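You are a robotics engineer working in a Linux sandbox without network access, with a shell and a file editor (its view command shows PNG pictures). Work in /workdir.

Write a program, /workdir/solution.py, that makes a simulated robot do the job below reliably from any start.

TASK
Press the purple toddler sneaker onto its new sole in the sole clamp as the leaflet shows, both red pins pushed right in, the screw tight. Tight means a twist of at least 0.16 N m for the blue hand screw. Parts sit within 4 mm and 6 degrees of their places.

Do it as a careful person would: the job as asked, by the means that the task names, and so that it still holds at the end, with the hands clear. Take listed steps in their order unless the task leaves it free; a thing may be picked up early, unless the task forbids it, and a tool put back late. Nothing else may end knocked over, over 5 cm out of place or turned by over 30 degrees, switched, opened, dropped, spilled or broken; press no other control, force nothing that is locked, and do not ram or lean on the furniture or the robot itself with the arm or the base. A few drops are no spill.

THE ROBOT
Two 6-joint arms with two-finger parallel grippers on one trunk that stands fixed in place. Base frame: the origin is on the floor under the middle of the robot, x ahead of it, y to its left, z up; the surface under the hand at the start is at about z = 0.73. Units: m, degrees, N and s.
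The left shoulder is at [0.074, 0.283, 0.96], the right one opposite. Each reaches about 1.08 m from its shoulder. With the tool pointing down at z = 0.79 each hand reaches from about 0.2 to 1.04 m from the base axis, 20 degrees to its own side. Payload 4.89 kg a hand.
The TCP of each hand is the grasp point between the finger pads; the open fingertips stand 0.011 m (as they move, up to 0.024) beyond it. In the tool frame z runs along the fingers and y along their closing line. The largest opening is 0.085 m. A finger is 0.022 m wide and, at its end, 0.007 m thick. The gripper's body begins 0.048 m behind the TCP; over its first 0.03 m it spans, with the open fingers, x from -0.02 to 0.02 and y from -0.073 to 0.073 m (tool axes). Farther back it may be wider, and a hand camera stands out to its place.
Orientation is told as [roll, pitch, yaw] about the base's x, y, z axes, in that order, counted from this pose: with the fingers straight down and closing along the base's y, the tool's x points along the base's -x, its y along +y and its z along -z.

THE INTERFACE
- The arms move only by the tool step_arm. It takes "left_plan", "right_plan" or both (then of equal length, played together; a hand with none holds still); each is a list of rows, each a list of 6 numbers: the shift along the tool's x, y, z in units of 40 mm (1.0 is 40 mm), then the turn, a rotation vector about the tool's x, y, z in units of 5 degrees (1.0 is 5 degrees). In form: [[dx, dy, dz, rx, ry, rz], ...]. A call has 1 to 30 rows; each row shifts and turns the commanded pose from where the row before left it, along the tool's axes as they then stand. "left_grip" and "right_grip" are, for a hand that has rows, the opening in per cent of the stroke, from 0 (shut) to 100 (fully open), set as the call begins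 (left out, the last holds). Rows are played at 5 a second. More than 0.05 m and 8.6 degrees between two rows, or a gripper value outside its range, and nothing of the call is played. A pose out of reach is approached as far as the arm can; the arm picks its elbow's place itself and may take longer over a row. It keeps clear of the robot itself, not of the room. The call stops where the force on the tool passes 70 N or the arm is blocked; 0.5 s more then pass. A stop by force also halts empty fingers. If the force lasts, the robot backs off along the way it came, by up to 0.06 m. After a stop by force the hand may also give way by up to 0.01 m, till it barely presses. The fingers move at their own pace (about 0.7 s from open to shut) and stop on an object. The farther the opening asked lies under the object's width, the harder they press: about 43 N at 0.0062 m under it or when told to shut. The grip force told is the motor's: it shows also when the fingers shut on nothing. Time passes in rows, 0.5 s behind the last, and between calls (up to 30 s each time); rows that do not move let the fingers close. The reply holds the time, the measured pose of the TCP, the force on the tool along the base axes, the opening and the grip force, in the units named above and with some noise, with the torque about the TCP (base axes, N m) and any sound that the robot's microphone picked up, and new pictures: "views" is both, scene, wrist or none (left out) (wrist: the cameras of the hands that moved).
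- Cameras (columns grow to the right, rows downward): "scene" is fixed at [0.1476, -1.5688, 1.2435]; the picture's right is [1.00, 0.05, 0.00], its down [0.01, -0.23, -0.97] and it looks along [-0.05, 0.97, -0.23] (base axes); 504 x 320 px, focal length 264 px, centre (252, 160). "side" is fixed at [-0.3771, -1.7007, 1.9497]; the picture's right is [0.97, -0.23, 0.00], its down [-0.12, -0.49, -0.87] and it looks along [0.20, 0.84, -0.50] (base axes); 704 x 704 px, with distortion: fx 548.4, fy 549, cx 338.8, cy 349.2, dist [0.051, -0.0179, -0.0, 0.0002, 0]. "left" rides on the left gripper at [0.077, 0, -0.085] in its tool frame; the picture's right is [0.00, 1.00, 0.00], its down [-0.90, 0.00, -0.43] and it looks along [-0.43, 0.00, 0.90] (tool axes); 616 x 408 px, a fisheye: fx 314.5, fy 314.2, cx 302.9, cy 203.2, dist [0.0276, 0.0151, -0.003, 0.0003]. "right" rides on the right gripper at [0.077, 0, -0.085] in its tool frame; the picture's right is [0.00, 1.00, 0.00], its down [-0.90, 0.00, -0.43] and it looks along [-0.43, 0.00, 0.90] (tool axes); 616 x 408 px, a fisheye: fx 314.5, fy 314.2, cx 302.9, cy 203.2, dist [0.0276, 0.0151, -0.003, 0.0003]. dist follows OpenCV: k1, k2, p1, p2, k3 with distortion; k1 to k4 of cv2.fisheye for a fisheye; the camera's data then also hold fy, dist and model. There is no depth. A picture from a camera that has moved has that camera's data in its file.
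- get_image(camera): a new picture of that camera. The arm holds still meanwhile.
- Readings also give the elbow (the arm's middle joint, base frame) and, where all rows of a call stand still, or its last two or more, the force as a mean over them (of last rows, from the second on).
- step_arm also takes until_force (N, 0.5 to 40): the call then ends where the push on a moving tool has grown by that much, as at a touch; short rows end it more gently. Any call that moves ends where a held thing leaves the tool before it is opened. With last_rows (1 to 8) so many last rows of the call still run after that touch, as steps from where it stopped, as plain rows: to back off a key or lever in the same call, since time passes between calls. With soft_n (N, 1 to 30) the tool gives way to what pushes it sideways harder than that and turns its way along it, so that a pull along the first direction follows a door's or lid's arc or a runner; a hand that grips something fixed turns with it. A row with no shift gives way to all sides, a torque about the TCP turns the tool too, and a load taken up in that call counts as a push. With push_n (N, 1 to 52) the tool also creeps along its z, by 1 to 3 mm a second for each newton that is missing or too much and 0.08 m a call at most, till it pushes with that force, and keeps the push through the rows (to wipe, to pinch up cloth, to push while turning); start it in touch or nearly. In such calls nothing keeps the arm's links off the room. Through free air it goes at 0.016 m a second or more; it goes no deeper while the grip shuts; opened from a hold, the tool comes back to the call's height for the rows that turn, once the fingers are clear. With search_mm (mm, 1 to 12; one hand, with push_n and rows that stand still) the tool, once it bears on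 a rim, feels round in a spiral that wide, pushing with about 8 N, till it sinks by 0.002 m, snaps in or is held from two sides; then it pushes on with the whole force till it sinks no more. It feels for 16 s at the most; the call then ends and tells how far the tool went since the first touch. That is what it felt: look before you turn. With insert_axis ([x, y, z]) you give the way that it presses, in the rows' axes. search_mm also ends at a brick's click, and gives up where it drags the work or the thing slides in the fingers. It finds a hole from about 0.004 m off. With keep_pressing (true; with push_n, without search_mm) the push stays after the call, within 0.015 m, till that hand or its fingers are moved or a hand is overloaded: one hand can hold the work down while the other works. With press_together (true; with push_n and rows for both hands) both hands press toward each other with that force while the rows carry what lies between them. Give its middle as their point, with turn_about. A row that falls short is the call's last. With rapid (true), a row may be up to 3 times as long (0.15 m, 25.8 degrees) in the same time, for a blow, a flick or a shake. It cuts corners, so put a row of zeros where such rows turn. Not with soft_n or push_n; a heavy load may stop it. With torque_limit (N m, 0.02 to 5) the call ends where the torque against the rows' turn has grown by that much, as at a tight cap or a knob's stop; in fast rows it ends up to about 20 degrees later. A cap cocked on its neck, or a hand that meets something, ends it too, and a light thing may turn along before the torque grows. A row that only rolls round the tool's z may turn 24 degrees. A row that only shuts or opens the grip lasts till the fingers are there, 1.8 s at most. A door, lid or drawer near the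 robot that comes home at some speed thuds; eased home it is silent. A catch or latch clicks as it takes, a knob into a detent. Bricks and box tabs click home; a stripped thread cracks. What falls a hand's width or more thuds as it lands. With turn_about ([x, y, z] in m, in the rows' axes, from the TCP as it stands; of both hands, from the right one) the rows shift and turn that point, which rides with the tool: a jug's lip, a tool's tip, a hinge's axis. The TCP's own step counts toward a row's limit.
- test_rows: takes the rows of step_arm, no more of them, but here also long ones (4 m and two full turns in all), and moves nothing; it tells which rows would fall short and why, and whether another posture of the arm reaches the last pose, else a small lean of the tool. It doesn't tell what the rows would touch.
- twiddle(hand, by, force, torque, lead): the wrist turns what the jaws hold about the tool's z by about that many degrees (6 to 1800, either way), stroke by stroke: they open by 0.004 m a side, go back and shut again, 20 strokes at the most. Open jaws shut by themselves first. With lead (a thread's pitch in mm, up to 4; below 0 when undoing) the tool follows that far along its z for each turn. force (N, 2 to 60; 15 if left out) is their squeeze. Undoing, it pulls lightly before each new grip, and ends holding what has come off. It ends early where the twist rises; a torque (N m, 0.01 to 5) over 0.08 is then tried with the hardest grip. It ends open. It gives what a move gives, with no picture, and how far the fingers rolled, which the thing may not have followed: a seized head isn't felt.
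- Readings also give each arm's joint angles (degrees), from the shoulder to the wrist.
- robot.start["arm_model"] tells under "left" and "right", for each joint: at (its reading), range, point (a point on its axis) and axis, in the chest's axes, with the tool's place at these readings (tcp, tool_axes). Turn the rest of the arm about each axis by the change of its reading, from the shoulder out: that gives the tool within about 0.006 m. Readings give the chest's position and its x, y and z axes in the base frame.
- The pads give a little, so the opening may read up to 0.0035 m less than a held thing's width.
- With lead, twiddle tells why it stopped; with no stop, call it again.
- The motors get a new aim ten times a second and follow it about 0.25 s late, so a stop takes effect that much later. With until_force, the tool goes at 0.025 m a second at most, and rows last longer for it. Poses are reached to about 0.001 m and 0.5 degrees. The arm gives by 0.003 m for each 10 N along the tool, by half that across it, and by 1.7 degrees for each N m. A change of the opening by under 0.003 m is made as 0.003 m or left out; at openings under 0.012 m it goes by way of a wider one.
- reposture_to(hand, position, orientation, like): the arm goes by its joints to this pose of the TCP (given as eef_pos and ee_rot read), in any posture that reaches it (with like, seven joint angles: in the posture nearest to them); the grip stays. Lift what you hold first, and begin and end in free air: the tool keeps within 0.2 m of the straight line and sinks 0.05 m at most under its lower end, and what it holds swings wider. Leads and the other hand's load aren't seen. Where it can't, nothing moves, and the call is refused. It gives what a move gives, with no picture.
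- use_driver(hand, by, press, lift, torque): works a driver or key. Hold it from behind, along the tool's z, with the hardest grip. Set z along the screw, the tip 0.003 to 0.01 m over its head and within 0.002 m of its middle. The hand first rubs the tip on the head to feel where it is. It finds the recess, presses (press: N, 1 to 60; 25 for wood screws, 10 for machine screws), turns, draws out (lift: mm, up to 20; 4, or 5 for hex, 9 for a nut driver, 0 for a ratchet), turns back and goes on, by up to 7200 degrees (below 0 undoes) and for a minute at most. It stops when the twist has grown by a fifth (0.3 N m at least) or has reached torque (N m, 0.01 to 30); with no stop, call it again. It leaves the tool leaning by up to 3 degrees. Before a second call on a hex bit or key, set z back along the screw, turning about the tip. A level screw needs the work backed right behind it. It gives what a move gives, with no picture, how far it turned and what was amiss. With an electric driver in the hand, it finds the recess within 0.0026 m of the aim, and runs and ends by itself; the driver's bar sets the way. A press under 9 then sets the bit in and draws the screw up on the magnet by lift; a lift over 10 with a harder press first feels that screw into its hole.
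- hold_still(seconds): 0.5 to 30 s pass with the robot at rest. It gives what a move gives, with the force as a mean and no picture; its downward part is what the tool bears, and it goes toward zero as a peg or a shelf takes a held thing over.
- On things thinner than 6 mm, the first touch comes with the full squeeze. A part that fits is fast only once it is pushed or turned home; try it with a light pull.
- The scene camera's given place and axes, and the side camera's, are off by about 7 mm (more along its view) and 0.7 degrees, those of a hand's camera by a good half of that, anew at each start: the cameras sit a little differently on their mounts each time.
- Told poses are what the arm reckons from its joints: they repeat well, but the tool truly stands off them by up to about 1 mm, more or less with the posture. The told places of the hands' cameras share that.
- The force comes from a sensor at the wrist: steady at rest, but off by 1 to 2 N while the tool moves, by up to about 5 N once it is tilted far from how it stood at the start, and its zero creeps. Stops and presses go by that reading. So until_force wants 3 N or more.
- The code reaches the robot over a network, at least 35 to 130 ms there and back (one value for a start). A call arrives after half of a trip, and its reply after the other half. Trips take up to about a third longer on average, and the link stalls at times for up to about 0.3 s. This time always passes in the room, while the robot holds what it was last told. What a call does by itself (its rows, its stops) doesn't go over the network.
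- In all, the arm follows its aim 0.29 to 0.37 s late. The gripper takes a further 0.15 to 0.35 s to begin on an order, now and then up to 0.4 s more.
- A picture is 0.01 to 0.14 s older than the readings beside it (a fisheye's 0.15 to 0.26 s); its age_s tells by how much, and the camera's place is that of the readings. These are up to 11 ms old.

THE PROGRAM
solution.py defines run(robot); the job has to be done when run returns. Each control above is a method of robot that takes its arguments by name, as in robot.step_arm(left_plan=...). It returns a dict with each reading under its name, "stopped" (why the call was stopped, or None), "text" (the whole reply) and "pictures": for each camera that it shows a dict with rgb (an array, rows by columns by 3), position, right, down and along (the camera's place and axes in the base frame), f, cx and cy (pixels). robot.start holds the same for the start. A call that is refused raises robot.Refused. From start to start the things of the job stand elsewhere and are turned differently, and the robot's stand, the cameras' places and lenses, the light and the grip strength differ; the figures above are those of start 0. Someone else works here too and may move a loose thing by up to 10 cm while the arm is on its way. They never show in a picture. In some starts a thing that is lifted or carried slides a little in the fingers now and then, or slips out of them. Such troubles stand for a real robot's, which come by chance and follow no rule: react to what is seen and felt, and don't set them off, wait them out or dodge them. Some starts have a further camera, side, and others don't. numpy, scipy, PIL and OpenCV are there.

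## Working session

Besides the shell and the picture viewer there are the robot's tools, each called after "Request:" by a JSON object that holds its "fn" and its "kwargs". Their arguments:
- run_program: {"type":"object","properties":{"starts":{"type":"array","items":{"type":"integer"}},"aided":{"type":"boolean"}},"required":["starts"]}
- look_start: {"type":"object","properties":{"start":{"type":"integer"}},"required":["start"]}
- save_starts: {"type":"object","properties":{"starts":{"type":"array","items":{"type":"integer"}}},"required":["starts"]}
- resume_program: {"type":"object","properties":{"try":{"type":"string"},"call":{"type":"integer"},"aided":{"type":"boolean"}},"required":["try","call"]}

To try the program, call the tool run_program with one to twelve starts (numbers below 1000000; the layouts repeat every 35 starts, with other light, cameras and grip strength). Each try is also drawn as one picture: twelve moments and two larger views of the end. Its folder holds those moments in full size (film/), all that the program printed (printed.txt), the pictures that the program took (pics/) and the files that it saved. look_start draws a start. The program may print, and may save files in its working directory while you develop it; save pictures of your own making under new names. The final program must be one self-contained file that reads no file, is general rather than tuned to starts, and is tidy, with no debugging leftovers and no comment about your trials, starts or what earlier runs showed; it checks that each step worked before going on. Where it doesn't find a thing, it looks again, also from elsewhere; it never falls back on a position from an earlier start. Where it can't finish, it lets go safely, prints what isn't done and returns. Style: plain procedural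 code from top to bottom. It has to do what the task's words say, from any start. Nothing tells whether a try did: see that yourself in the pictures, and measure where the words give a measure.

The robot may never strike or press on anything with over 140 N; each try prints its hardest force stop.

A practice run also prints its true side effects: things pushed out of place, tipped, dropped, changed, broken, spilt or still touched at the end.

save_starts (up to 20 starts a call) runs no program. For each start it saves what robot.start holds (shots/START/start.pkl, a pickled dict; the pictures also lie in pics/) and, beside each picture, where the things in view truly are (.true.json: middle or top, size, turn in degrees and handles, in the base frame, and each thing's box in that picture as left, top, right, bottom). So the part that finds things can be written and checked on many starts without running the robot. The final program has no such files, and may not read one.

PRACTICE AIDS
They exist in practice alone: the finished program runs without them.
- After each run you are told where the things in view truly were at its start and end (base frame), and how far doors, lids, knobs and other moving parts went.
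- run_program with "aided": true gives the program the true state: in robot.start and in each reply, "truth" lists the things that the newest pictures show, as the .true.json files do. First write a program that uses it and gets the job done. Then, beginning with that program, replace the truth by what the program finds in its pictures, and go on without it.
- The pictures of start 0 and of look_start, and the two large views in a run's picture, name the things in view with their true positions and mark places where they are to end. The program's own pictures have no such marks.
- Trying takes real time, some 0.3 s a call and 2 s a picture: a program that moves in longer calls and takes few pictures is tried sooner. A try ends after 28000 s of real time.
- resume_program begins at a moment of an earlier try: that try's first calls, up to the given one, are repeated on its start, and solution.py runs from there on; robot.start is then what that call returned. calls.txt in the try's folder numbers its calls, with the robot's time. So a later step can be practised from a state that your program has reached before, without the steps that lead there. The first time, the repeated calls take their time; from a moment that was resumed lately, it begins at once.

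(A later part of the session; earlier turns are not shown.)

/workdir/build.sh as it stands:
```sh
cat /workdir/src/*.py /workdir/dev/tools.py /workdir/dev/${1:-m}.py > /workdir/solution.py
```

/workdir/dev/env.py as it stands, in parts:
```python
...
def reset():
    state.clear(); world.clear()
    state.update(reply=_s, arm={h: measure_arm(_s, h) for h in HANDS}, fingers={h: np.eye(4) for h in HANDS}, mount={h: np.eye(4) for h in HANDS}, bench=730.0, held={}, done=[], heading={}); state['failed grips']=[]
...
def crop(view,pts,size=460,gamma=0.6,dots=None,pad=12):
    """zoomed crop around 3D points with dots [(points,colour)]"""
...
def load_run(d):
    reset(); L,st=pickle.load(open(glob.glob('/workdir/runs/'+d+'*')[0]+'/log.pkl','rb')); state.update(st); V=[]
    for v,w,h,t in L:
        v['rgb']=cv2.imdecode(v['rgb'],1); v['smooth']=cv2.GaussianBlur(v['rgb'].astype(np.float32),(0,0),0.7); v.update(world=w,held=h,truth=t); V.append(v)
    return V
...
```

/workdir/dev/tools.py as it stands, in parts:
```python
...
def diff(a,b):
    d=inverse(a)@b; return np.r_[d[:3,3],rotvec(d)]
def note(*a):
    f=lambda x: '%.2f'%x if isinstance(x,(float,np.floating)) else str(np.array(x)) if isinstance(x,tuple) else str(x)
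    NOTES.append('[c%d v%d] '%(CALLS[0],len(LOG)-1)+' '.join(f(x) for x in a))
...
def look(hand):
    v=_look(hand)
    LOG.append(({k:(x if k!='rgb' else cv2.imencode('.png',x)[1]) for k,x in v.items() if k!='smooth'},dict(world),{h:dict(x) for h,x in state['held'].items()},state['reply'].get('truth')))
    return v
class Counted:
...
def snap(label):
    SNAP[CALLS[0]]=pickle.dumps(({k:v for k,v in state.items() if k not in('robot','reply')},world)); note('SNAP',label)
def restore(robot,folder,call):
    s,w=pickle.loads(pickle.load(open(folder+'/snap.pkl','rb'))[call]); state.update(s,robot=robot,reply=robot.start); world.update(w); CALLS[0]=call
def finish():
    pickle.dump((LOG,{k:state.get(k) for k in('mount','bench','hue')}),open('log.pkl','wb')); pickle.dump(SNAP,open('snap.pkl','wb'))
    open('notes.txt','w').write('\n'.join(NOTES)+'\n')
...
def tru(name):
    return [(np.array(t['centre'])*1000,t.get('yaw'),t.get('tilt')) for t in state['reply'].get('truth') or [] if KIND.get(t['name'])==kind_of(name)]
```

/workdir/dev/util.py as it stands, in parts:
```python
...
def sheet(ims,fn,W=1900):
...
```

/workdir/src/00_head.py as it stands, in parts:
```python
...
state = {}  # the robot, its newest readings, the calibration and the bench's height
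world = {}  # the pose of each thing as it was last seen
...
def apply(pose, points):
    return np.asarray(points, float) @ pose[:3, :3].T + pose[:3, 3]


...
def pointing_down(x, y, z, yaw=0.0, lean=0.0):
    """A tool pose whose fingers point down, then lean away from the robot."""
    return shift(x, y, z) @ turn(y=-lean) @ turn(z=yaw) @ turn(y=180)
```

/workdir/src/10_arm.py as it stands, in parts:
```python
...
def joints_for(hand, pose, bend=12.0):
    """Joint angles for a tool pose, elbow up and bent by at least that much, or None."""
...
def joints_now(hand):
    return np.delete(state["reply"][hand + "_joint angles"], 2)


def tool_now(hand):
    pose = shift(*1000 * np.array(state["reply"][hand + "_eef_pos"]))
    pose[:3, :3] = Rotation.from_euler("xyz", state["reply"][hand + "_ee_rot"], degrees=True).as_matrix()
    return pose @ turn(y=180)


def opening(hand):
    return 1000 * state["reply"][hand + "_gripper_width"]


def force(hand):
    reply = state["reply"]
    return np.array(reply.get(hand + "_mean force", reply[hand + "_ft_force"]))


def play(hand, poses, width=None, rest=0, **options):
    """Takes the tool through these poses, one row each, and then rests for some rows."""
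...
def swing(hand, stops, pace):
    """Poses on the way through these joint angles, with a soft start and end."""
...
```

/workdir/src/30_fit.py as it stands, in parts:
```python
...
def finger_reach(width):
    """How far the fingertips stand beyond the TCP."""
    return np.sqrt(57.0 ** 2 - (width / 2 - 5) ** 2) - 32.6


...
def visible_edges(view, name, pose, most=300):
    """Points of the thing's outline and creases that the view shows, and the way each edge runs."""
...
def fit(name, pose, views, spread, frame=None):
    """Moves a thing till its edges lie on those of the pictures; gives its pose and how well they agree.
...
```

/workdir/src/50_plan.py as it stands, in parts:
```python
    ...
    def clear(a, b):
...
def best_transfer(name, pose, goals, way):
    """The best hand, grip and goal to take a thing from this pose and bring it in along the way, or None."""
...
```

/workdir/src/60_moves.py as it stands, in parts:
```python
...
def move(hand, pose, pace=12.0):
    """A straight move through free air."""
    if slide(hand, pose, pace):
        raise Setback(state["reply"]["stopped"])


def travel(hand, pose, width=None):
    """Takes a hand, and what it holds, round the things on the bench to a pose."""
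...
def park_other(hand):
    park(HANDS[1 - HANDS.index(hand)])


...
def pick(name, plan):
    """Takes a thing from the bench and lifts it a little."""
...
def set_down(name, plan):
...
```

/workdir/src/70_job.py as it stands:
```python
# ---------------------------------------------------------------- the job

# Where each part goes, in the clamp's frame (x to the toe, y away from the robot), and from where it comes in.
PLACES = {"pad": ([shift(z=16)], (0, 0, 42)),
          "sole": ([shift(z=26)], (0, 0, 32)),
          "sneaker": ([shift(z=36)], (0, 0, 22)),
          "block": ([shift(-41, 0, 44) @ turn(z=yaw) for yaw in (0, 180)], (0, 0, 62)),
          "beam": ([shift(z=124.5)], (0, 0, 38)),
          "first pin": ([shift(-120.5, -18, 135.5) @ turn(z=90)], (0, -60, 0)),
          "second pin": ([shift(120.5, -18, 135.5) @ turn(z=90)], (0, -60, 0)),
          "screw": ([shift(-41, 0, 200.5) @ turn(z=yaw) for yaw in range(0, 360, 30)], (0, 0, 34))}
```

View /workdir/v/a.png

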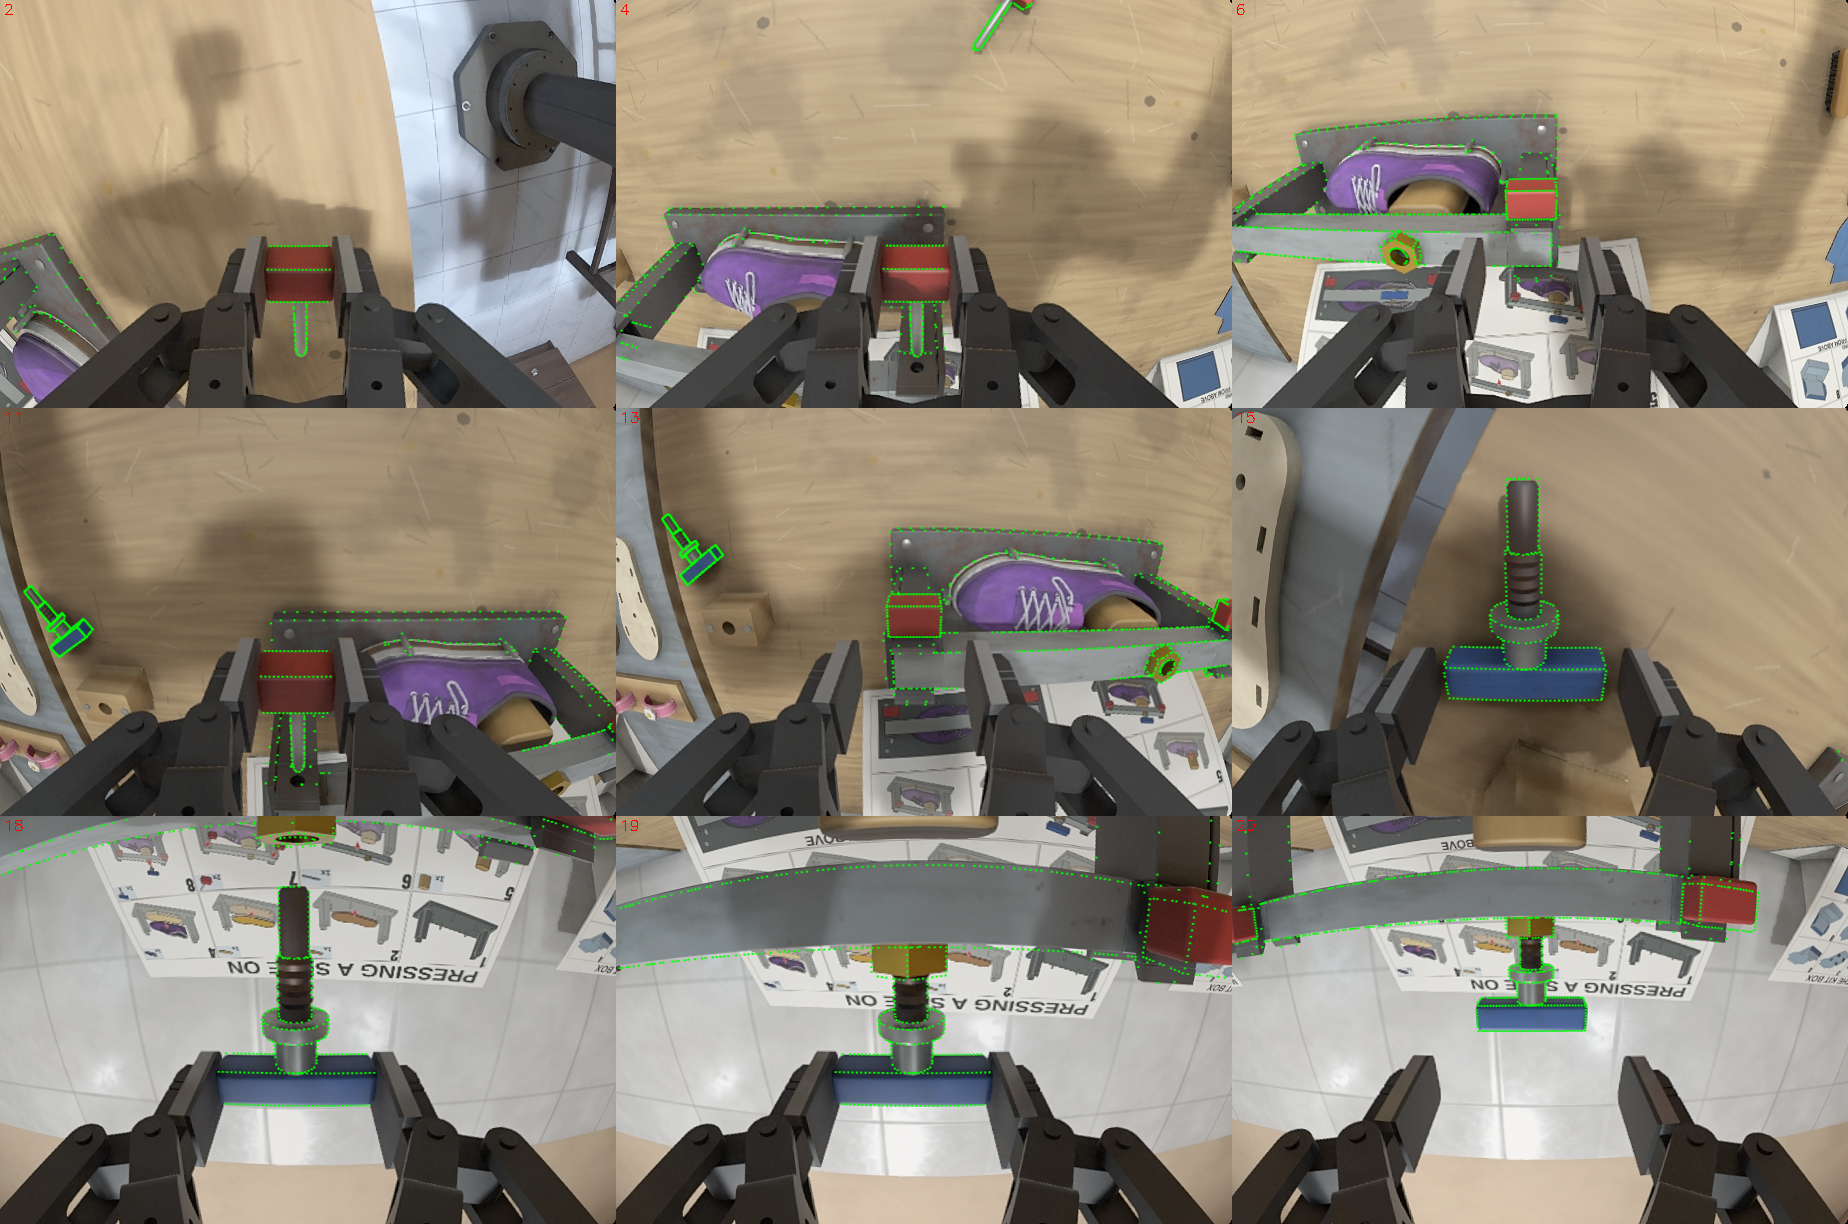

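```bash
cd /workdir/dev && cat > /tmp/a.py <<'E'
exec(open('env.py').read())
reset()
print({tuple(np.round(pickle.load(open(f'/workdir/shots/{i}/start.pkl','rb'))['chest position'],3)) for i in range(40)})
for z in (920,930,935,940,945,950,960):
  for lean in (0,3,6):
    print(z,lean,joints_for('left',pointing_down(860,21,z,0,lean),0))
print(finger_reach(56),finger_reach(68),finger_reach(14),finger_reach(26))
E
python /tmp/a.py
```

```text
{(np.float64(0.0), np.float64(-0.0), np.float64(0.96))}
920 0 [17.89 67.95 15.82 83.78 90.   17.89]
920 3 [18.14 63.5  25.46 91.82 90.93 18.12]
920 6 [18.4  60.45 32.3  98.45 91.89 18.31]
930 0 [17.89 68.64 12.96 81.6  90.   17.89]
930 3 [18.14 63.61 23.8  90.25 90.93 18.12]
930 6 [18.4  60.36 31.02 97.07 91.89 18.31]
935 0 [17.89 69.15 11.2  80.35 90.   17.89]
935 3 [18.14 63.7  22.89 89.44 90.93 18.12]
935 6 [18.4  60.34 30.33 96.36 91.89 18.31]
940 0 [17.89 69.84  9.05 78.89 90.   17.89]
940 3 [18.14 63.81 21.92 88.59 90.93 18.12]
940 6 [18.4  60.33 29.61 95.64 91.89 18.31]
945 0 [17.89 70.91  6.13 77.03 90.   17.89]
945 3 [18.14 63.97 20.89 87.71 90.93 18.12]
945 6 [18.4  60.34 28.86 94.9  91.89 18.31]
950 0 None
950 3 [18.14 64.15 19.78 86.79 90.93 18.12]
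950 6 [18.4  60.37 28.08 94.14 91.89 18.31]
960 0 None
960 3 [18.14 64.68 17.27 84.8  90.93 18.12]
960 6 [18.4  60.49 26.38 92.56 91.89 18.31]
19.553619241621192 16.471376585541186 24.364901474504457 23.83580423808985
```

```bash
cd /workdir && cat > dev/m2.py <<'E'
def run(robot):
    robot=Counted(robot)
    restore(robot,'/workdir/runs/012_start10',242)
    try:
        hand='left'; park_other(hand)
        p=world['screw'][:3,3]
        travel(hand,pointing_down(*p+[0,0,60],90,10),72)
        v=look(hand); world['screw'],a=fit('screw',world['screw'],[v],(2,2,2,2,2,4)); note(a,diff(world['clamp'],world['screw']))
        p=world['screw'][:3,3]
        move(hand,pointing_down(*p+[0,0,-4],90,0.5),5); note(joints_now(hand))
        snap('down')
        for k in range(16):
            v=look(hand); world['screw'],a=fit('screw',world['screw'],[v],(2,2,3,2,2,6)); note('stroke',k,a,diff(world['clamp'],world['screw']),tru('screw'))
            play(hand,[],rest=4); note(force(hand),state['reply'][hand+'_ft_torque'])
            if k==0: note(state['reply']['text'][:900]); note(list(state['reply']))
            play(hand,[],0,rest=7); note(opening(hand),force(hand),state['reply'][hand+'_ft_torque'])
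            T=tool_now(hand); st=None
            for j in range(4):
                state['reply']=robot.step_arm(left_plan=[[0,0,1.5/40/24,0,0,1.5]]*6+[[0]*6]*2,torque_limit=0.2)
                st=state['reply']['stopped']
                note(' ',st,diff(T,tool_now(hand)),force(hand),state['reply'][hand+'_ft_torque'])
                if st: break
            if st: break
            play(hand,[],72,rest=4)
            v=look(hand); world['screw'],a=fit('screw',world['screw'],[v],(2,2,3,2,2,6))
            p=world['screw'][:3,3]
            play(hand,swing(hand,[joints_now(hand),joints_for(hand,pointing_down(*p+[0,0,-4],90,0.5),5)],20))
        snap('end')
    except Exception as e:
        import traceback; note(traceback.format_exc())
    finish()
E
sh build.sh m2
```

```text
(no output)
```

Request:
{"fn": "resume_program", "kwargs": {"try": "012_start10", "call": 242, "aided": true}}

```text
start 10: the program ran to its end; ended at 923 s after 164 calls; force stops 0; side effects: none; picture: runs/013_start10/film.png
truly, at the start (base frame, m): shaped foam pad middle [0.746, 0.384, 0.735], turned -179.0 degrees; small white sole middle [0.825, 0.232, 0.735], turned 22.0 degrees; purple toddler sneaker middle [0.795, -0.219, 0.758], turned 0.0 degrees; wooden pressing block middle [0.636, -0.279, 0.765], turned -68.0 degrees; cross beam middle [0.77, -0.029, 0.745], turned -94.0 degrees; red lock pin middle [0.653, 0.159, 0.739], turned -122.0 degrees; red lock pin middle [0.653, -0.106, 0.739], turned -14.0 degrees; blue hand screw middle [0.808, -0.382, 0.742], turned 117.0 degrees; small polishing brush middle [0.74, 0.465, 0.741], turned 0.0 degrees
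truly, at the end (base frame, m): shaped foam pad middle [0.861, -0.019, 0.751], turned -91.0 degrees; small white sole middle [0.86, -0.02, 0.761], turned -90.0 degrees; purple toddler sneaker middle [0.861, -0.018, 0.794], turned -91.0 degrees; wooden pressing block middle [0.86, 0.02, 0.809], turned -90.0 degrees; cross beam middle [0.861, -0.02, 0.869], turned -90.0 degrees; red lock pin middle [0.856, -0.14, 0.865], turned -90.0 degrees; red lock pin middle [0.856, 0.1, 0.865], turned -90.0 degrees; blue hand screw middle [0.933, -0.024, 0.74], turned -33.0 degrees; press leaflet middle [1.065, 0.018, 0.863], turned -84.0 degrees
truly, parts that move: blue kit box right front ear turns from 90 (shut) to 0 (open) degrees: -0 at the start, -0 to -0 on the way, -0 at the end; blue kit box inner wall turns from 90 (shut) to 0 (open) degrees: 0 at the start, 0 to 0 on the way, 0 at the end; blue kit box wall top turns from 90 (shut) to 0 (open) degrees: -0 at the start, -0 to -0 on the way, -0 at the end; blue kit box front wall turns from 90 (shut) to 0 (open) degrees: -0 at the start, -0 to -0 on the way, -0 at the end; blue kit box right side turns from 90 (shut) to 0 (open) degrees: 0 at the start, 0 to 0 on the way, 0 at the end
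```

```bash
cd /workdir; sed 's/the force on the tool changed.*tool got//' runs/013_start10/notes.txt
```

```text
[c245 v0] 0.20 [-43.24  -2.46 195.77   1.87   0.71 -89.28]
[c246 v0] [ 17.8  65.9  19.8  86.1  89.9 107.6]
[c246 v0] SNAP down
[c247 v1] stroke 0 0.34 [-42.89  -2.57 197.26   0.91   0.48 -90.06] [(array([933., -24., 740.]), -33.0, 81)]
[c248 v1] [-1.1  -1.44 -0.07] [0.15, -0.16, 0.07]
[c248 v1] time: 544.7
left_eef_pos: [0.8575, 0.0228, 0.9219]
left_ee_rot: [-0.4, 0.2, 89.8]
left_ft_force: [-1.2, -1.4, -0.3]
left_mean force: [-1.1, -1.44, -0.07]
left_ft_torque: [0.15, -0.16, 0.07]
left_gripper_width: 0.072
left_finger_force: 0.1
left_joint angles: [17.8, 65.9, 0.0, 19.8, 86.1, 89.9, 107.6]
left_elbow: [0.4271, 0.2951, 1.1331]
right_eef_pos: [0.52, -0.4794, 1.0208]
right_ee_rot: [0.0, -0.1, 0.2]
right_ft_force: [-0.4, 0.1, 0.2]
right_mean force: [-0.36, 0.25, 0.15]
right_ft_torque: [-0.02, -0.07, 0.01]
right_gripper_width: 0.0684
right_finger_force: 0.0
right_joint angles: [-24.2, -3.9, 0.0, 112.0, 108.1, 89.9, -24.4]
right_elbow: [0.036, -0.402, 1.3841]
left joints allow a turn about the tool's z of: [280.0, -60.0]
chest position: [-0.0002, -0.0001, 0.96]
chest axes: [[1.0, 0.0, 0.0], [0.0, 1.0, 0.0], [0.0, 0.0, 1.0]]
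[c248 v1] ['stopped', 'text', 'time', 'left_eef_pos', 'left_ee_rot', 'left_ft_force', 'left_mean force', 'left_ft_torque', 'left_gripper_width', 'left_finger_force', 'left_joint angles', 'left_elbow', 'right_eef_pos', 'right_ee_rot', 'right_ft_force', 'right_mean force', 'right_ft_torque', 'right_gripper_width', 'right_finger_force', 'right_joint angles', 'right_elbow', "left joints allow a turn about the tool's z of", 'chest position', 'chest axes', 'truth', 'pictures']
[c249 v1] 0.00 [-1.09 -1.48 -0.1 ] [0.16, -0.19, 0.07]
[c250 v1]   None [-0.3   0.5   0.1  -0.04  0.03 44.8 ] [-1.04 -1.47 -0.45] [0.2, -0.14, 0.05]
[c251 v1]   None [ 0.1   0.21  1.4  -0.16  0.16 89.8 ] [-0.98 -0.86 -0.12] [0.09, -0.08, 0.07]
[c252 v1]   None [ -0.01   0.31   2.    -0.29   0.04 135.  ] [-1.44 -0.99 -0.38] [0.11, -0.23, 0.05]
[c253 v1]   None [ -0.01   0.12   2.7    0.16   0.31 179.8 ] [-1.34 -1.2  -0.62] [0.12, -0.17, 0.05]
[c257 v3] stroke 1 0.34 [-42.7   -1.77 197.76  -0.57   0.39 -90.2 ] [(array([933., -24., 740.]), -33.0, 81)]
[c258 v3] [-1.34 -0.92 -0.3 ] [0.11, -0.16, 0.06]
[c259 v3] 0.00 [-1.32 -0.95 -0.33] [0.12, -0.21, 0.05]
[c260 v3]   None [ 0.1  -0.2   0.4   0.28 -0.07 44.9 ] [-1.8  -1.03 -0.12] [0.11, -0.23, 0.05]
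[c261 v3]   None [ 0.01  0.11  1.2   0.47 -0.16 90.19] [-0.93 -0.9   0.1 ] [0.1, -0.13, 0.04]
[c262 v3]   None [ -0.38   0.12   2.2    0.48  -0.28 135.09] [-1.73 -1.36  0.07] [0.16, -0.26, 0.05]
[c263 v3]   None [ -0.08   0.03   3.2   -0.16  -0.63 179.8 ] [-1.07 -0.82  0.48] [0.06, -0.17, 0.05]
[c267 v5] stroke 2 0.35 [-45.13  -1.14 198.93  -1.22  -0.74 -90.46] [(array([933., -24., 740.]), -33.0, 81)]
[c268 v5] [-1.15 -1.11  0.07] [0.1, -0.15, 0.06]
[c269 v5] 0.00 [-1.13 -1.12  0.05] [0.1, -0.15, 0.06]
[c270 v5]   None [ 0.1   1.01  0.79 -0.23 -0.05 45.  ] [-1.16 -0.94  0.67] [0.14, -0.14, 0.08]
[c271 v5]   None [-0.    0.01  1.   -0.16  0.31 90.  ] [-1.31 -0.86  0.29] [0.11, -0.17, 0.04]
[c272 v5]   None [ -0.41   0.21   1.9    0.09   0.29 134.8 ] [-1.28 -0.91  0.24] [0.12, -0.09, 0.06]
[c273 v5]   None [  -0.5     0.71    1.89   -0.16   -0.16 -179.9 ] [-1.31 -0.8   0.28] [0.07, -0.19, 0.07]
[c277 v7] stroke 3 0.36 [-46.59  -0.82 198.48  -2.71  -2.15 -90.35] [(array([933., -24., 740.]), -33.0, 81)]
[c278 v7] [-1.55 -0.95  0.1 ] [0.12, -0.21, 0.05]
[c279 v7] 0.00 [-1.56 -0.95  0.08] [0.1, -0.22, 0.05]
[c280 v7]   None [ 0.    0.1   0.3   0.16  0.39 44.8 ] [-1.75 -0.91  0.3 ] [0.09, -0.25, 0.04]
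[c281 v7]   None [ 0.   -0.09  0.8  -0.08 -0.08 89.9 ] [-1.74 -0.97 -0.25] [0.13, -0.22, 0.05]
[c282 v7]   None [ -0.09   0.02   1.9    0.48   0.21 135.1 ] [-1.1  -1.15  0.17] [0.16, -0.15, 0.05]
[c283 v7]   None [ -0.39   0.02   2.2    0.63   0.16 179.9 ] [-1.44 -0.97  0.29] [0.15, -0.23, 0.07]
[c287 v9] stroke 4 0.36 [-47.59  -0.94 198.29  -3.12  -1.52 -90.19] [(array([933., -24., 740.]), -33.0, 81)]
[c288 v9] [-0.84 -1.21  0.02] [0.16, -0.13, 0.05]
[c289 v9] 0.00 [-0.83 -1.21  0.03] [0.16, -0.13, 0.05]
[c290 v9]   None [ 0.21  0.01  1.3   0.24 -0.05 45.2 ] [-1.38 -0.96  0.36] [0.1, -0.22, 0.06]
[c291 v9]   None [ 0.21  0.01  1.5   0.47 -0.16 89.99] [-1.33 -0.91  0.29] [0.1, -0.18, 0.05]
[c292 v9]   None [  0.12  -0.08   2.3    0.44   0.05 135.1 ] [-1.23 -1.05  0.26] [0.19, -0.18, 0.06]
[c293 v9]   None [  0.02   0.02   2.9    0.62  -0.31 179.8 ] [-0.99 -1.32  0.38] [0.18, -0.14, 0.08]
[c297 v11] stroke 5 0.35 [-47.82  -0.73 198.27  -4.05  -1.03 -90.31] [(array([933., -24., 740.]), -33.0, 81)]
[c298 v11] [-1.15 -0.65  0.57] [0.06, -0.16, 0.05]
[c299 v11] 0.00 [-1.14 -0.69  0.61] [0.09, -0.13, 0.05]
[c300 v11]   None [-0.1   0.    0.5   0.26  0.18 45.2 ] [-1.14 -1.28  0.3 ] [0.16, -0.13, 0.05]
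[c301 v11]   None [ 0.41 -0.2   0.9   0.47  0.   90.1 ] [-1.17 -0.97  0.51] [0.11, -0.11, 0.08]
[c302 v11]   None [  0.11  -0.19   1.7    0.29  -0.3  134.89] [-1.03 -1.06  0.27] [0.14, -0.18, 0.07]
[c303 v11]   None [  0.12  -0.38   3.2    0.47  -0.16 179.8 ] [-0.76 -1.26  0.18] [0.18, -0.07, 0.07]
[c307 v13] stroke 6 0.36 [-47.82  -0.74 198.51  -4.51  -0.59 -90.24] [(array([933., -24., 740.]), -33.0, 81)]
[c308 v13] [-1.53 -0.85  0.41] [0.07, -0.18, 0.06]
[c309 v13] 0.00 [-1.54 -0.83  0.41] [0.13, -0.21, 0.06]
[c310 v13]   None [-0.29  0.01  1.1   0.05 -0.05 45.2 ] [-1.14 -0.78  0.34] [0.07, -0.1, 0.04]
[c311 v13]   None [-0.19 -0.28  1.8   0.24 -0.24 89.99] [-1.12 -1.4   0.39] [0.18, -0.16, 0.07]
[c312 v13]   None [ -0.29  -0.08   1.8    0.39   0.17 135.2 ] [-1.08 -0.94 -0.15] [0.08, -0.16, 0.06]
[c313 v13]   None [  -0.18    0.12    2.7    -0.79    0.16 -179.9 ] [-1.1  -1.07  0.54] [0.16, -0.17, 0.07]
[c317 v15] stroke 7 0.35 [-48.09  -0.98 198.69  -4.17  -0.2  -90.16] [(array([933., -24., 740.]), -33.0, 81)]
[c318 v15] [-0.92 -1.11 -0.05] [0.14, -0.12, 0.07]
[c319 v15] 0.00 [-0.96 -1.11 -0.05] [0.14, -0.15, 0.07]
[c320 v15]   None [-0.   -0.3   0.7  -0.06 -0.09 45.  ] [-1.44 -1.16  0.53] [0.12, -0.23, 0.09]
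[c321 v15]   None [ 0.2  -0.4   0.7  -0.31 -0.16 89.9 ] [-0.97 -1.13  0.  ] [0.13, -0.09, 0.07]
[c322 v15]   None [  0.3    0.01   1.9    0.09   0.16 134.6 ] [-1.03 -1.05  0.05] [0.05, -0.18, 0.08]
[c323 v15]   None [  0.1   -0.19   1.9   -0.    -0.31 179.8 ] [-1.09 -1.07 -0.08] [0.13, -0.21, 0.07]
[c327 v17] stroke 8 0.33 [-47.98  -0.42 198.58  -4.61  -0.69 -90.4 ] [(array([933., -24., 740.]), -33.0, 81)]
[c328 v17] [-1.13 -0.94  0.08] [0.07, -0.18, 0.08]
[c329 v17] 0.00 [-1.13 -0.93  0.06] [0.09, -0.18, 0.07]
[c330 v17]   None [ 0.2   0.61  1.   -0.02  0.2  44.8 ] [-0.75 -1.13  0.6 ] [0.13, -0.1, 0.07]
[c331 v17]   None [ 0.    0.21  2.1  -0.   -0.16 89.8 ] [-1.11 -0.79  0.16] [0.08, -0.14, 0.08]
[c332 v17]   None [  0.2    0.31   2.4    0.01  -0.17 135.  ] [-0.84 -1.16  0.  ] [0.18, -0.11, 0.06]
[c333 v17]   None [  0.6    0.21   2.6   -0.16  -0.16 179.9 ] [-0.78 -1.28  0.  ] [0.14, -0.12, 0.07]
[c337 v19] stroke 9 0.36 [-48.19  -1.1  198.45  -3.97  -0.16 -90.17] [(array([933., -24., 740.]), -33.0, 81)]
[c338 v19] [-0.94 -1.18 -0.08] [0.14, -0.13, 0.08]
[c339 v19] 0.00 [-0.96 -1.18 -0.11] [0.12, -0.1, 0.07]
[c340 v19]   None [ 0.3  -0.39  0.91 -0.13  0.22 44.8 ] [-1.16 -1.04 -0.14] [0.16, -0.16, 0.07]
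[c341 v19]   None [ 0.29 -0.79  1.21 -0.08  0.39 89.5 ] [-0.93 -1.1  -0.1 ] [0.12, -0.08, 0.06]
[c342 v19]   None [  0.09  -0.28   1.6    0.13   0.43 134.7 ] [-0.65 -1.44  0.14] [0.19, -0.11, 0.05]
[c343 v19]   None [  0.29  -0.67   2.41   0.15   0.31 179.7 ] [-0.84 -1.15  0.2 ] [0.1, -0.1, 0.04]
[c347 v21] stroke 10 0.33 [-48.52  -1.17 198.67  -3.79   0.67 -90.34] [(array([933., -24., 740.]), -33.0, 81)]
[c348 v21] [-0.81 -0.61 -0.25] [0.03, -0.12, 0.06]
[c349 v21] 0.00 [-0.83 -0.61 -0.27] [0.01, -0.09, 0.06]
[c350 v21]   None [ 0.   -0.19  0.5   0.1   0.22 44.8 ] [-1.22 -1.13  0.05] [0.13, -0.15, 0.05]
[c351 v21]   None [ 0.1  -0.19  1.    0.08  0.08 90.  ] [-1.26 -0.8  -0.15] [0.07, -0.15, 0.05]
[c352 v21]   None [ -0.2    0.02   1.9    0.34   0.23 134.9 ] [-1.01 -1.2  -0.18] [0.15, -0.17, 0.06]
[c353 v21]   None [   0.1    -0.07    2.2    -0.     -0.31 -179.9 ] [-1.18 -1.2   0.48] [0.12, -0.17, 0.04]
[c357 v23] stroke 11 0.35 [-48.34  -1.22 199.08  -4.13   0.17 -90.25] [(array([933., -24., 740.]), -33.0, 81)]
[c358 v23] [-1.26 -1.28 -0.2 ] [0.15, -0.19, 0.06]
[c359 v23] 0.00 [-1.28 -1.29 -0.2 ] [0.13, -0.18, 0.07]
[c360 v23]   None [ 0.    0.01  0.8   0.02  0.23 45.  ] [-0.9  -1.15  0.32] [0.1, -0.1, 0.07]
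[c361 v23]   None [ 0.1  -0.18  1.3  -0.16 -0.   90.  ] [-1.15 -1.29  0.12] [0.13, -0.13, 0.06]
[c362 v23]   None [ -0.1   -0.18   2.     0.03   0.39 135.1 ] [-1.33 -1.53  0.33] [0.17, -0.21, 0.07]
[c363 v23]   None [  0.1   -0.46   2.91   0.31   0.31 180.  ] [-0.81 -0.97  0.05] [0.11, -0.13, 0.05]
[c367 v25] stroke 12 0.34 [-48.99  -1.29 198.74  -3.95   0.26 -90.35] [(array([933., -24., 740.]), -33.0, 81)]
[c368 v25] [-1.42 -1.01 -0.25] [0.13, -0.16, 0.08]
[c369 v25] 0.00 [-1.43 -1.01 -0.22] [0.1, -0.16, 0.08]
[c370 v25]   None [ 0.2   0.1   0.4   0.16  0.11 45.1 ] [-0.95 -0.99  0.48] [0.09, -0.13, 0.08]
[c371 v25]   None [ 0.   -0.69  0.91 -0.   -0.16 90.  ] [-1.22 -0.95  0.05] [0.07, -0.17, 0.05]
[c372 v25]   None [ -0.09  -0.18   1.9    0.14  -0.28 134.99] [-1.31 -1.13  0.71] [0.12, -0.17, 0.07]
[c373 v25]   None [  0.11   0.02   2.4    0.31  -0.31 179.9 ] [-1.23 -0.99  0.1 ] [0.11, -0.21, 0.07]
[c377 v27] stroke 13 0.34 [-48.57  -1.18 199.06  -4.11   0.7  -90.36] [(array([933., -24., 740.]), -33.0, 81)]
[c378 v27] [-1.37 -0.76 -0.03] [0.03, -0.16, 0.06]
[c379 v27] 0.00 [-1.35 -0.78 -0.06] [0.07, -0.12, 0.06]
[c380 v27]   None [ 0.1   0.21  1.    0.03 -0.18 45.  ] [-1.19 -0.76  0.3 ] [0.08, -0.12, 0.07]
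[c381 v27]   None [ 0.01  0.41  1.2   0.16  0.31 89.8 ] [-1.37 -0.83  0.27] [0.07, -0.2, 0.06]
[c382 v27]   None [ -0.29   0.21   1.9    0.18   0.24 134.9 ] [-1.21 -0.94  0.74] [0.14, -0.15, 0.05]
[c383 v27]   None [  -0.09    0.32    3.1    -0.31   -0.31 -179.9 ] [-1.46 -1.11  0.73] [0.13, -0.18, 0.06]
[c387 v29] stroke 14 0.36 [-48.2   -0.79 198.75  -4.41   0.41 -90.14] [(array([933., -24., 740.]), -33.0, 81)]
[c388 v29] [-1.72 -1.24  0.01] [0.14, -0.25, 0.08]
[c389 v29] 0.00 [-1.78 -1.22 -0.02] [0.14, -0.23, 0.08]
[c390 v29]   None [-0.3   0.11  0.6   0.18  0.34 45.  ] [-1.47 -0.57  0.26] [0.06, -0.18, 0.04]
[c391 v29]   None [-0.1   0.11  0.6   0.32  0.31 90.1 ] [-1.73 -0.86  0.58] [0.12, -0.23, 0.07]
[c392 v29]   None [  0.01   0.11   1.1    0.45   0.14 134.79] [-1.29 -0.51  0.03] [0.07, -0.18, 0.06]
[c393 v29]   None [  0.01   0.42   1.8    0.62   0.16 179.8 ] [-1.34 -0.61  0.39] [0.04, -0.2, 0.07]
[c397 v31] stroke 15 0.35 [-48.25  -1.45 197.97  -4.03   0.93 -90.23] [(array([933., -24., 740.]), -33.0, 81)]
[c398 v31] [-1.5  -0.39  0.07] [0.01, -0.22, 0.06]
[c399 v31] 0.00 [-1.45 -0.75  0.15] [0.11, -0.16, 0.07]
[c400 v31]   None [-0.    0.1  -0.2   0.03  0.13 45.2 ] [-1.18 -0.62  0.66] [0.07, -0.17, 0.08]
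[c401 v31]   None [-0.2  -0.08  1.1   0.16  0.16 90.3 ] [-1.51 -0.75  0.43] [0.07, -0.18, 0.05]
[c402 v31]   None [ -0.1    0.02   1.2   -0.19  -0.05 134.9 ] [-1.26 -0.45  0.88] [0.02, -0.16, 0.06]
[c403 v31]   None [ -0.29  -0.36   2.51   0.31   0.16 180.  ] [-1.39 -0.73  0.11] [0.08, -0.19, 0.07]
[c406 v32] SNAP end
```

```bash
cd /workdir && sed -n '236,250p' runs/013_start10/calls.txt; ls runs/013_start10/film runs/013_start10/pics | head -30; cd dev; cat > /tmp/a.py <<'E'
exec(open('env.py').read())
fs=sorted(glob.glob('/workdir/runs/013_start10/pics/*.png'))[:3]; print(fs)
fs+=sorted(glob.glob('/workdir/runs/013_start10/film/*.png'))[:2]
sheet([cv2.imread(f) for f in fs],'/workdir/v/a.png')
E
python /tmp/a.py
```

```text
236 516.6 s step_arm
237 518.3 s step_arm
238 519.9 s step_arm
239 520.8 s step_arm
240 523.4 s step_arm
241 525.5 s step_arm
242 526.3 s step_arm
243 532.8 s step_arm
244 538.0 s step_arm
245 538.8 s step_arm
246 542.2 s step_arm
247 543.1 s step_arm
248 544.7 s step_arm
249 548.0 s step_arm
250 550.3 s step_arm
runs/013_start10/film:
00_330s.png
01_368s.png
02_412s.png
03_436s.png
04_486s.png
05_542s.png
06_603s.png
07_672s.png
08_747s.png
09_788s.png
10_876s.png
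11_923s.png

runs/013_start10/pics:
284_right.json
284_right.png
287_left.json
287_left.png
290_left.json
290_left.png
298_left.json
298_left.png
300_left.json
300_left.png
309_left.json
309_left.png
311_left.json
311_left.png
320_left.json
['/workdir/runs/013_start10/pics/284_right.png', '/workdir/runs/013_start10/pics/287_left.png', '/workdir/runs/013_start10/pics/290_left.png']
```

View /workdir/v/a.png

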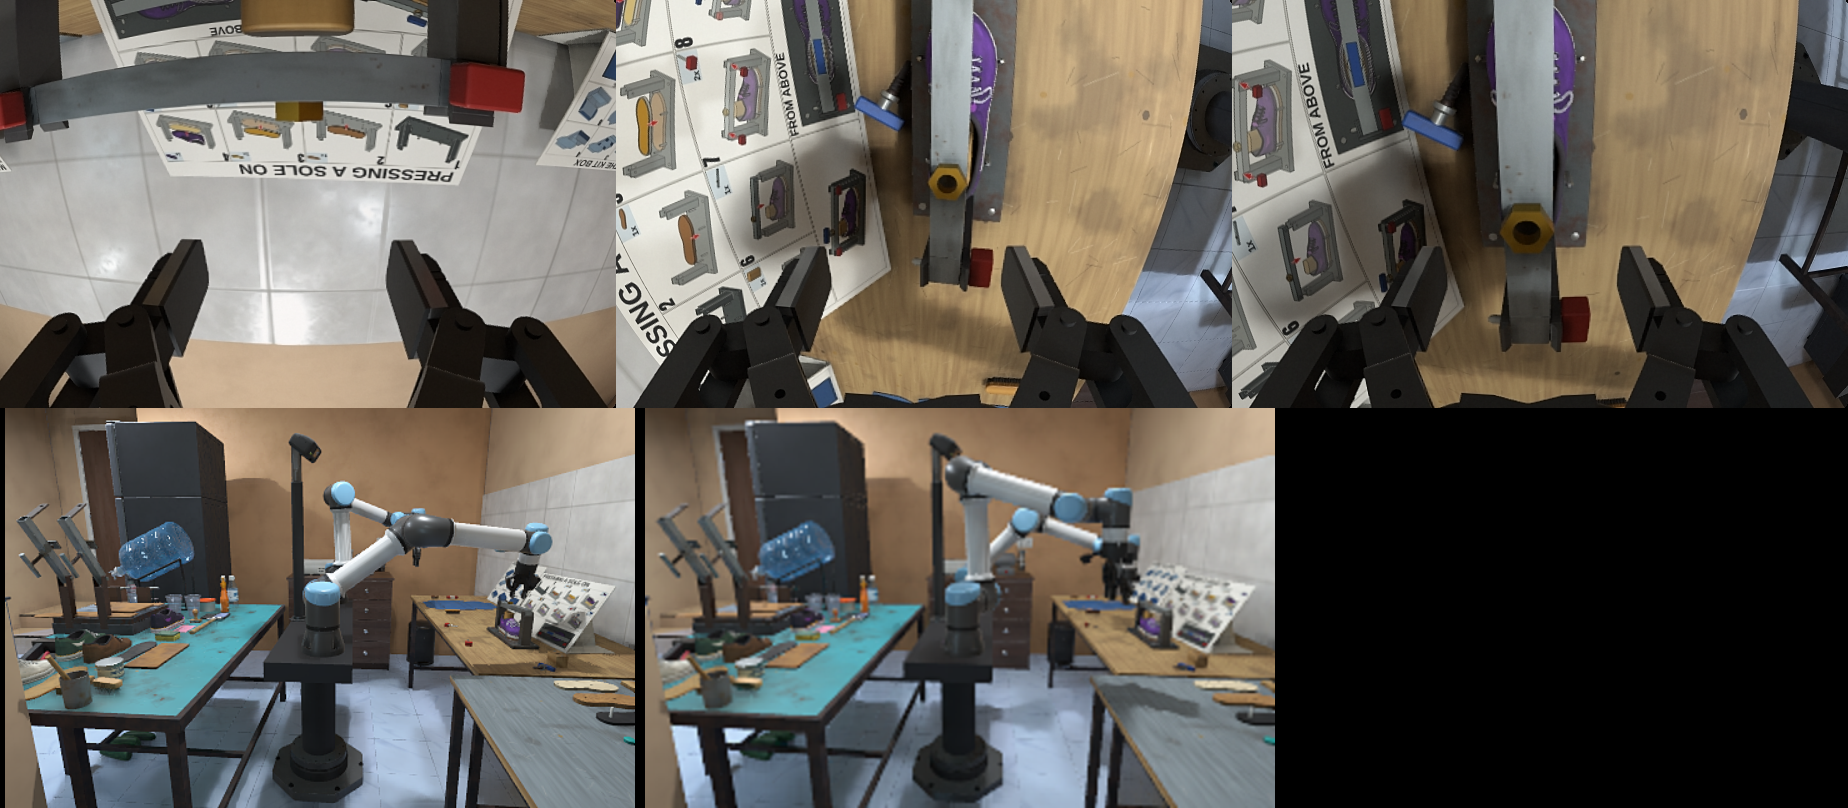

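```bash
cd /workdir && sed -i 's/shift(-41, 0, 200.5)/shift(-41, 0, 196)/; s/(0, 0, 34))/(0, 0, 36))/' src/70_job.py && cat > dev/m2.py <<'E'
def run(robot):
    robot=Counted(robot)
    restore(robot,'/workdir/runs/012_start10',213)
    try:
        name='screw'
        goals,way=PLACES[name]
        plan=best_transfer(name,world[name],[world['clamp']@g for g in goals],world['clamp'][:3,:3]@way)
        pick(name,plan); set_down(name,plan)
        hand='left'; park_other(hand)
        p=(world['clamp']@goals[0])[:3,3]
        travel(hand,pointing_down(*p+[0,0,60],90,10),72)
        v=look(hand); world['screw'],a=fit('screw',world['screw'],[v],(2,2,2,2,2,4)); note(a,diff(world['clamp'],world['screw']))
        yaw=np.degrees(np.arctan2(world['screw'][1,0],world['screw'][0,0])); yaw=(yaw+30)%180-30; note(yaw)
        travel(hand,pointing_down(*p+[0,0,60],yaw,10),72)
        move(hand,pointing_down(*p+[0,0,-4],yaw,0.5),5); note(joints_now(hand))
        snap('down')
        tz=lambda: state['reply'][hand+'_ft_torque'][2]
        for k in range(16):
            v=look(hand); world['screw'],a=fit('screw',world['screw'],[v],(2,2,3,2,2,6)); note('stroke',k,a,diff(world['clamp'],world['screw']),tru('screw'),force(hand),tz())
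            play(hand,[],0,rest=7); note(opening(hand),force(hand),tz())
            if opening(hand)<40: break
            T=tool_now(hand); st=None
            for j in range(3):
                state['reply']=robot.step_arm(left_plan=[[0,0,1.5/40/24,0,0,1.5]]*8+[[0]*6]*2,torque_limit=0.2)
                st=state['reply']['stopped']
                note(' ',st,diff(T,tool_now(hand))[[2,5]],force(hand),tz())
                if st: break
            if st: break
            play(hand,[],72,rest=4)
            v=look(hand); world['screw'],a=fit('screw',world['screw'],[v],(2,2,3,2,2,6))
            p=world['screw'][:3,3]
            play(hand,swing(hand,[joints_now(hand),joints_for(hand,pointing_down(*p+[0,0,-4],yaw,0.5),5)],20))
        snap('end')
    except Exception as e:
        import traceback; note(traceback.format_exc())
    finish()
E
sh build.sh m2
```

```text
(no output)
```

Request:
{"fn": "resume_program", "kwargs": {"try": "012_start10", "call": 213, "aided": true}}

```text
start 10: the program ran to its end; ended at 534 s after 28 calls; force stops 0; side effects: none; picture: runs/014_start10/film.png
truly, at the start (base frame, m): shaped foam pad middle [0.746, 0.384, 0.735], turned -179.0 degrees; small white sole middle [0.825, 0.232, 0.735], turned 22.0 degrees; purple toddler sneaker middle [0.795, -0.219, 0.758], turned 0.0 degrees; wooden pressing block middle [0.636, -0.279, 0.765], turned -68.0 degrees; cross beam middle [0.77, -0.029, 0.745], turned -94.0 degrees; red lock pin middle [0.653, 0.159, 0.739], turned -122.0 degrees; red lock pin middle [0.653, -0.106, 0.739], turned -14.0 degrees; blue hand screw middle [0.808, -0.382, 0.742], turned 117.0 degrees; small polishing brush middle [0.74, 0.465, 0.741], turned 0.0 degrees
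truly, at the end (base frame, m): shaped foam pad middle [0.861, -0.019, 0.751], turned -91.0 degrees; small white sole middle [0.86, -0.02, 0.761], turned -90.0 degrees; purple toddler sneaker middle [0.863, -0.019, 0.794], turned -90.0 degrees; wooden pressing block middle [0.861, 0.02, 0.809], turned -89.0 degrees; cross beam middle [0.861, -0.02, 0.869], turned -90.0 degrees; red lock pin middle [0.856, -0.14, 0.865], turned -90.0 degrees; red lock pin middle [0.856, 0.1, 0.865], turned -90.0 degrees; blue hand screw middle [0.735, -0.048, 0.742], turned 175.0 degrees; press leaflet middle [1.064, 0.018, 0.863], turned -84.0 degrees
truly, parts that move: blue kit box right front ear turns from 90 (shut) to 0 (open) degrees: -0 at the start, -0 to -0 on the way, -0 at the end; blue kit box inner wall turns from 90 (shut) to 0 (open) degrees: 0 at the start, 0 to 0 on the way, 0 at the end; blue kit box wall top turns from 90 (shut) to 0 (open) degrees: -0 at the start, -0 to -0 on the way, -0 at the end; blue kit box front wall turns from 90 (shut) to 0 (open) degrees: -0 at the start, -0 to -0 on the way, -0 at the end; blue kit box right side turns from 90 (shut) to 0 (open) degrees: 0 at the start, 0 to 0 on the way, 0 at the end
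```

```bash
cd /workdir; sed 's/the force on the tool changed.*tool got//' runs/014_start10/notes.txt
```

```text
[c215 v0] pick screw 0.43 [-0.04  0.81 -0.31 -0.39  0.    0.05]
[c218 v1]   down 0.35 [-0.02 -0.07 -0.19  0.08  0.   -0.01] [ 0.23 -0.83  1.02  0.41  0.1  -0.09] [-0.19 -0.01  0.09]
[c219 v1]   shut 56.10 24.50 [-0.17 -0.06  0.18]
[c221 v2]   load 0.44 [0.87 0.82] [-0.22 -0.46  0.73 -0.24  0.26  0.63] 56.10
[c224 v3]   load 0.40 [0.86 0.88] [-3.42  0.16 -4.42  0.16 -6.51 -0.42] 56.10
[c224 v3]   clamp 0.27 [0.16 0.02 0.01 0.   0.01 0.01]
[c226 v4]   load 0.38 [0.87 0.85] [-1.67  0.61  1.36 -0.28 -1.24 -0.35] 56.10
[c226 v4]   clamp 0.22 [ 0.43  0.38 -0.11 -0.01  0.   -0.02]
[c228 v4]   placed stopped in row 6 (right hand):  [-0.31  0.05 27.46] [-0.3 -0.3  1. ]
[c229 v5]   load 0.36 [0.87 0.85] [-0.8  -0.41  0.26 -0.26 -0.22 -0.14] 56.10
[c229 v5]   clamp 0.24 [ 0.27  0.24 -0.09 -0.01  0.   -0.01]
[c230 v5] TEXT heard: thud
[c232 v6]   after 0.09 [ 0.98  2.34  1.97  0.67 -0.14  0.01]
[c236 v7] 0.12 [-39.42  -3.08 222.9    0.23   1.02 -90.43]
[c236 v7] -0.39
[c239 v7] [17.9 67.1 17.3 85.1 90.1 17.5]
[c239 v7] SNAP down
[c240 v8] stroke 0 0.20 [-41.43  -3.91 224.23   1.78  -0.7  -84.59] [(array([735., -48., 742.]), 175.0, 97)] [-1.  -1.   0.2] 0.08
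[c241 v8] 0.00 [-0.97 -1.07  0.17] 0.08
[c241 v8] SNAP end
```

```bash
cd /workdir/dev; cat > /tmp/a.py <<'E'
exec(open('env.py').read())
V=load_run('014'); ims=[]
for i in (2,3,4,5):
    W=V[i+1]['world']; v=V[i]
    if i<5: W=dict(W,screw=v['tool']@V[i+1]['held']['right']['pose'])
    world.clear(); world.update(W)
    P=apply(v['tool'],[[0,-45,0],[0,45,0],[-25,0,0],[110,0,0]])
    ims.append(crop(v,P,760,dots=[(visible_edges(v,n,W[n],500)[0],(0,255,0)) for n in ('screw','beam')]))
sheet(ims,'/workdir/v/a.png',2500)
E
python /tmp/a.py
```

```text
(no output)
```

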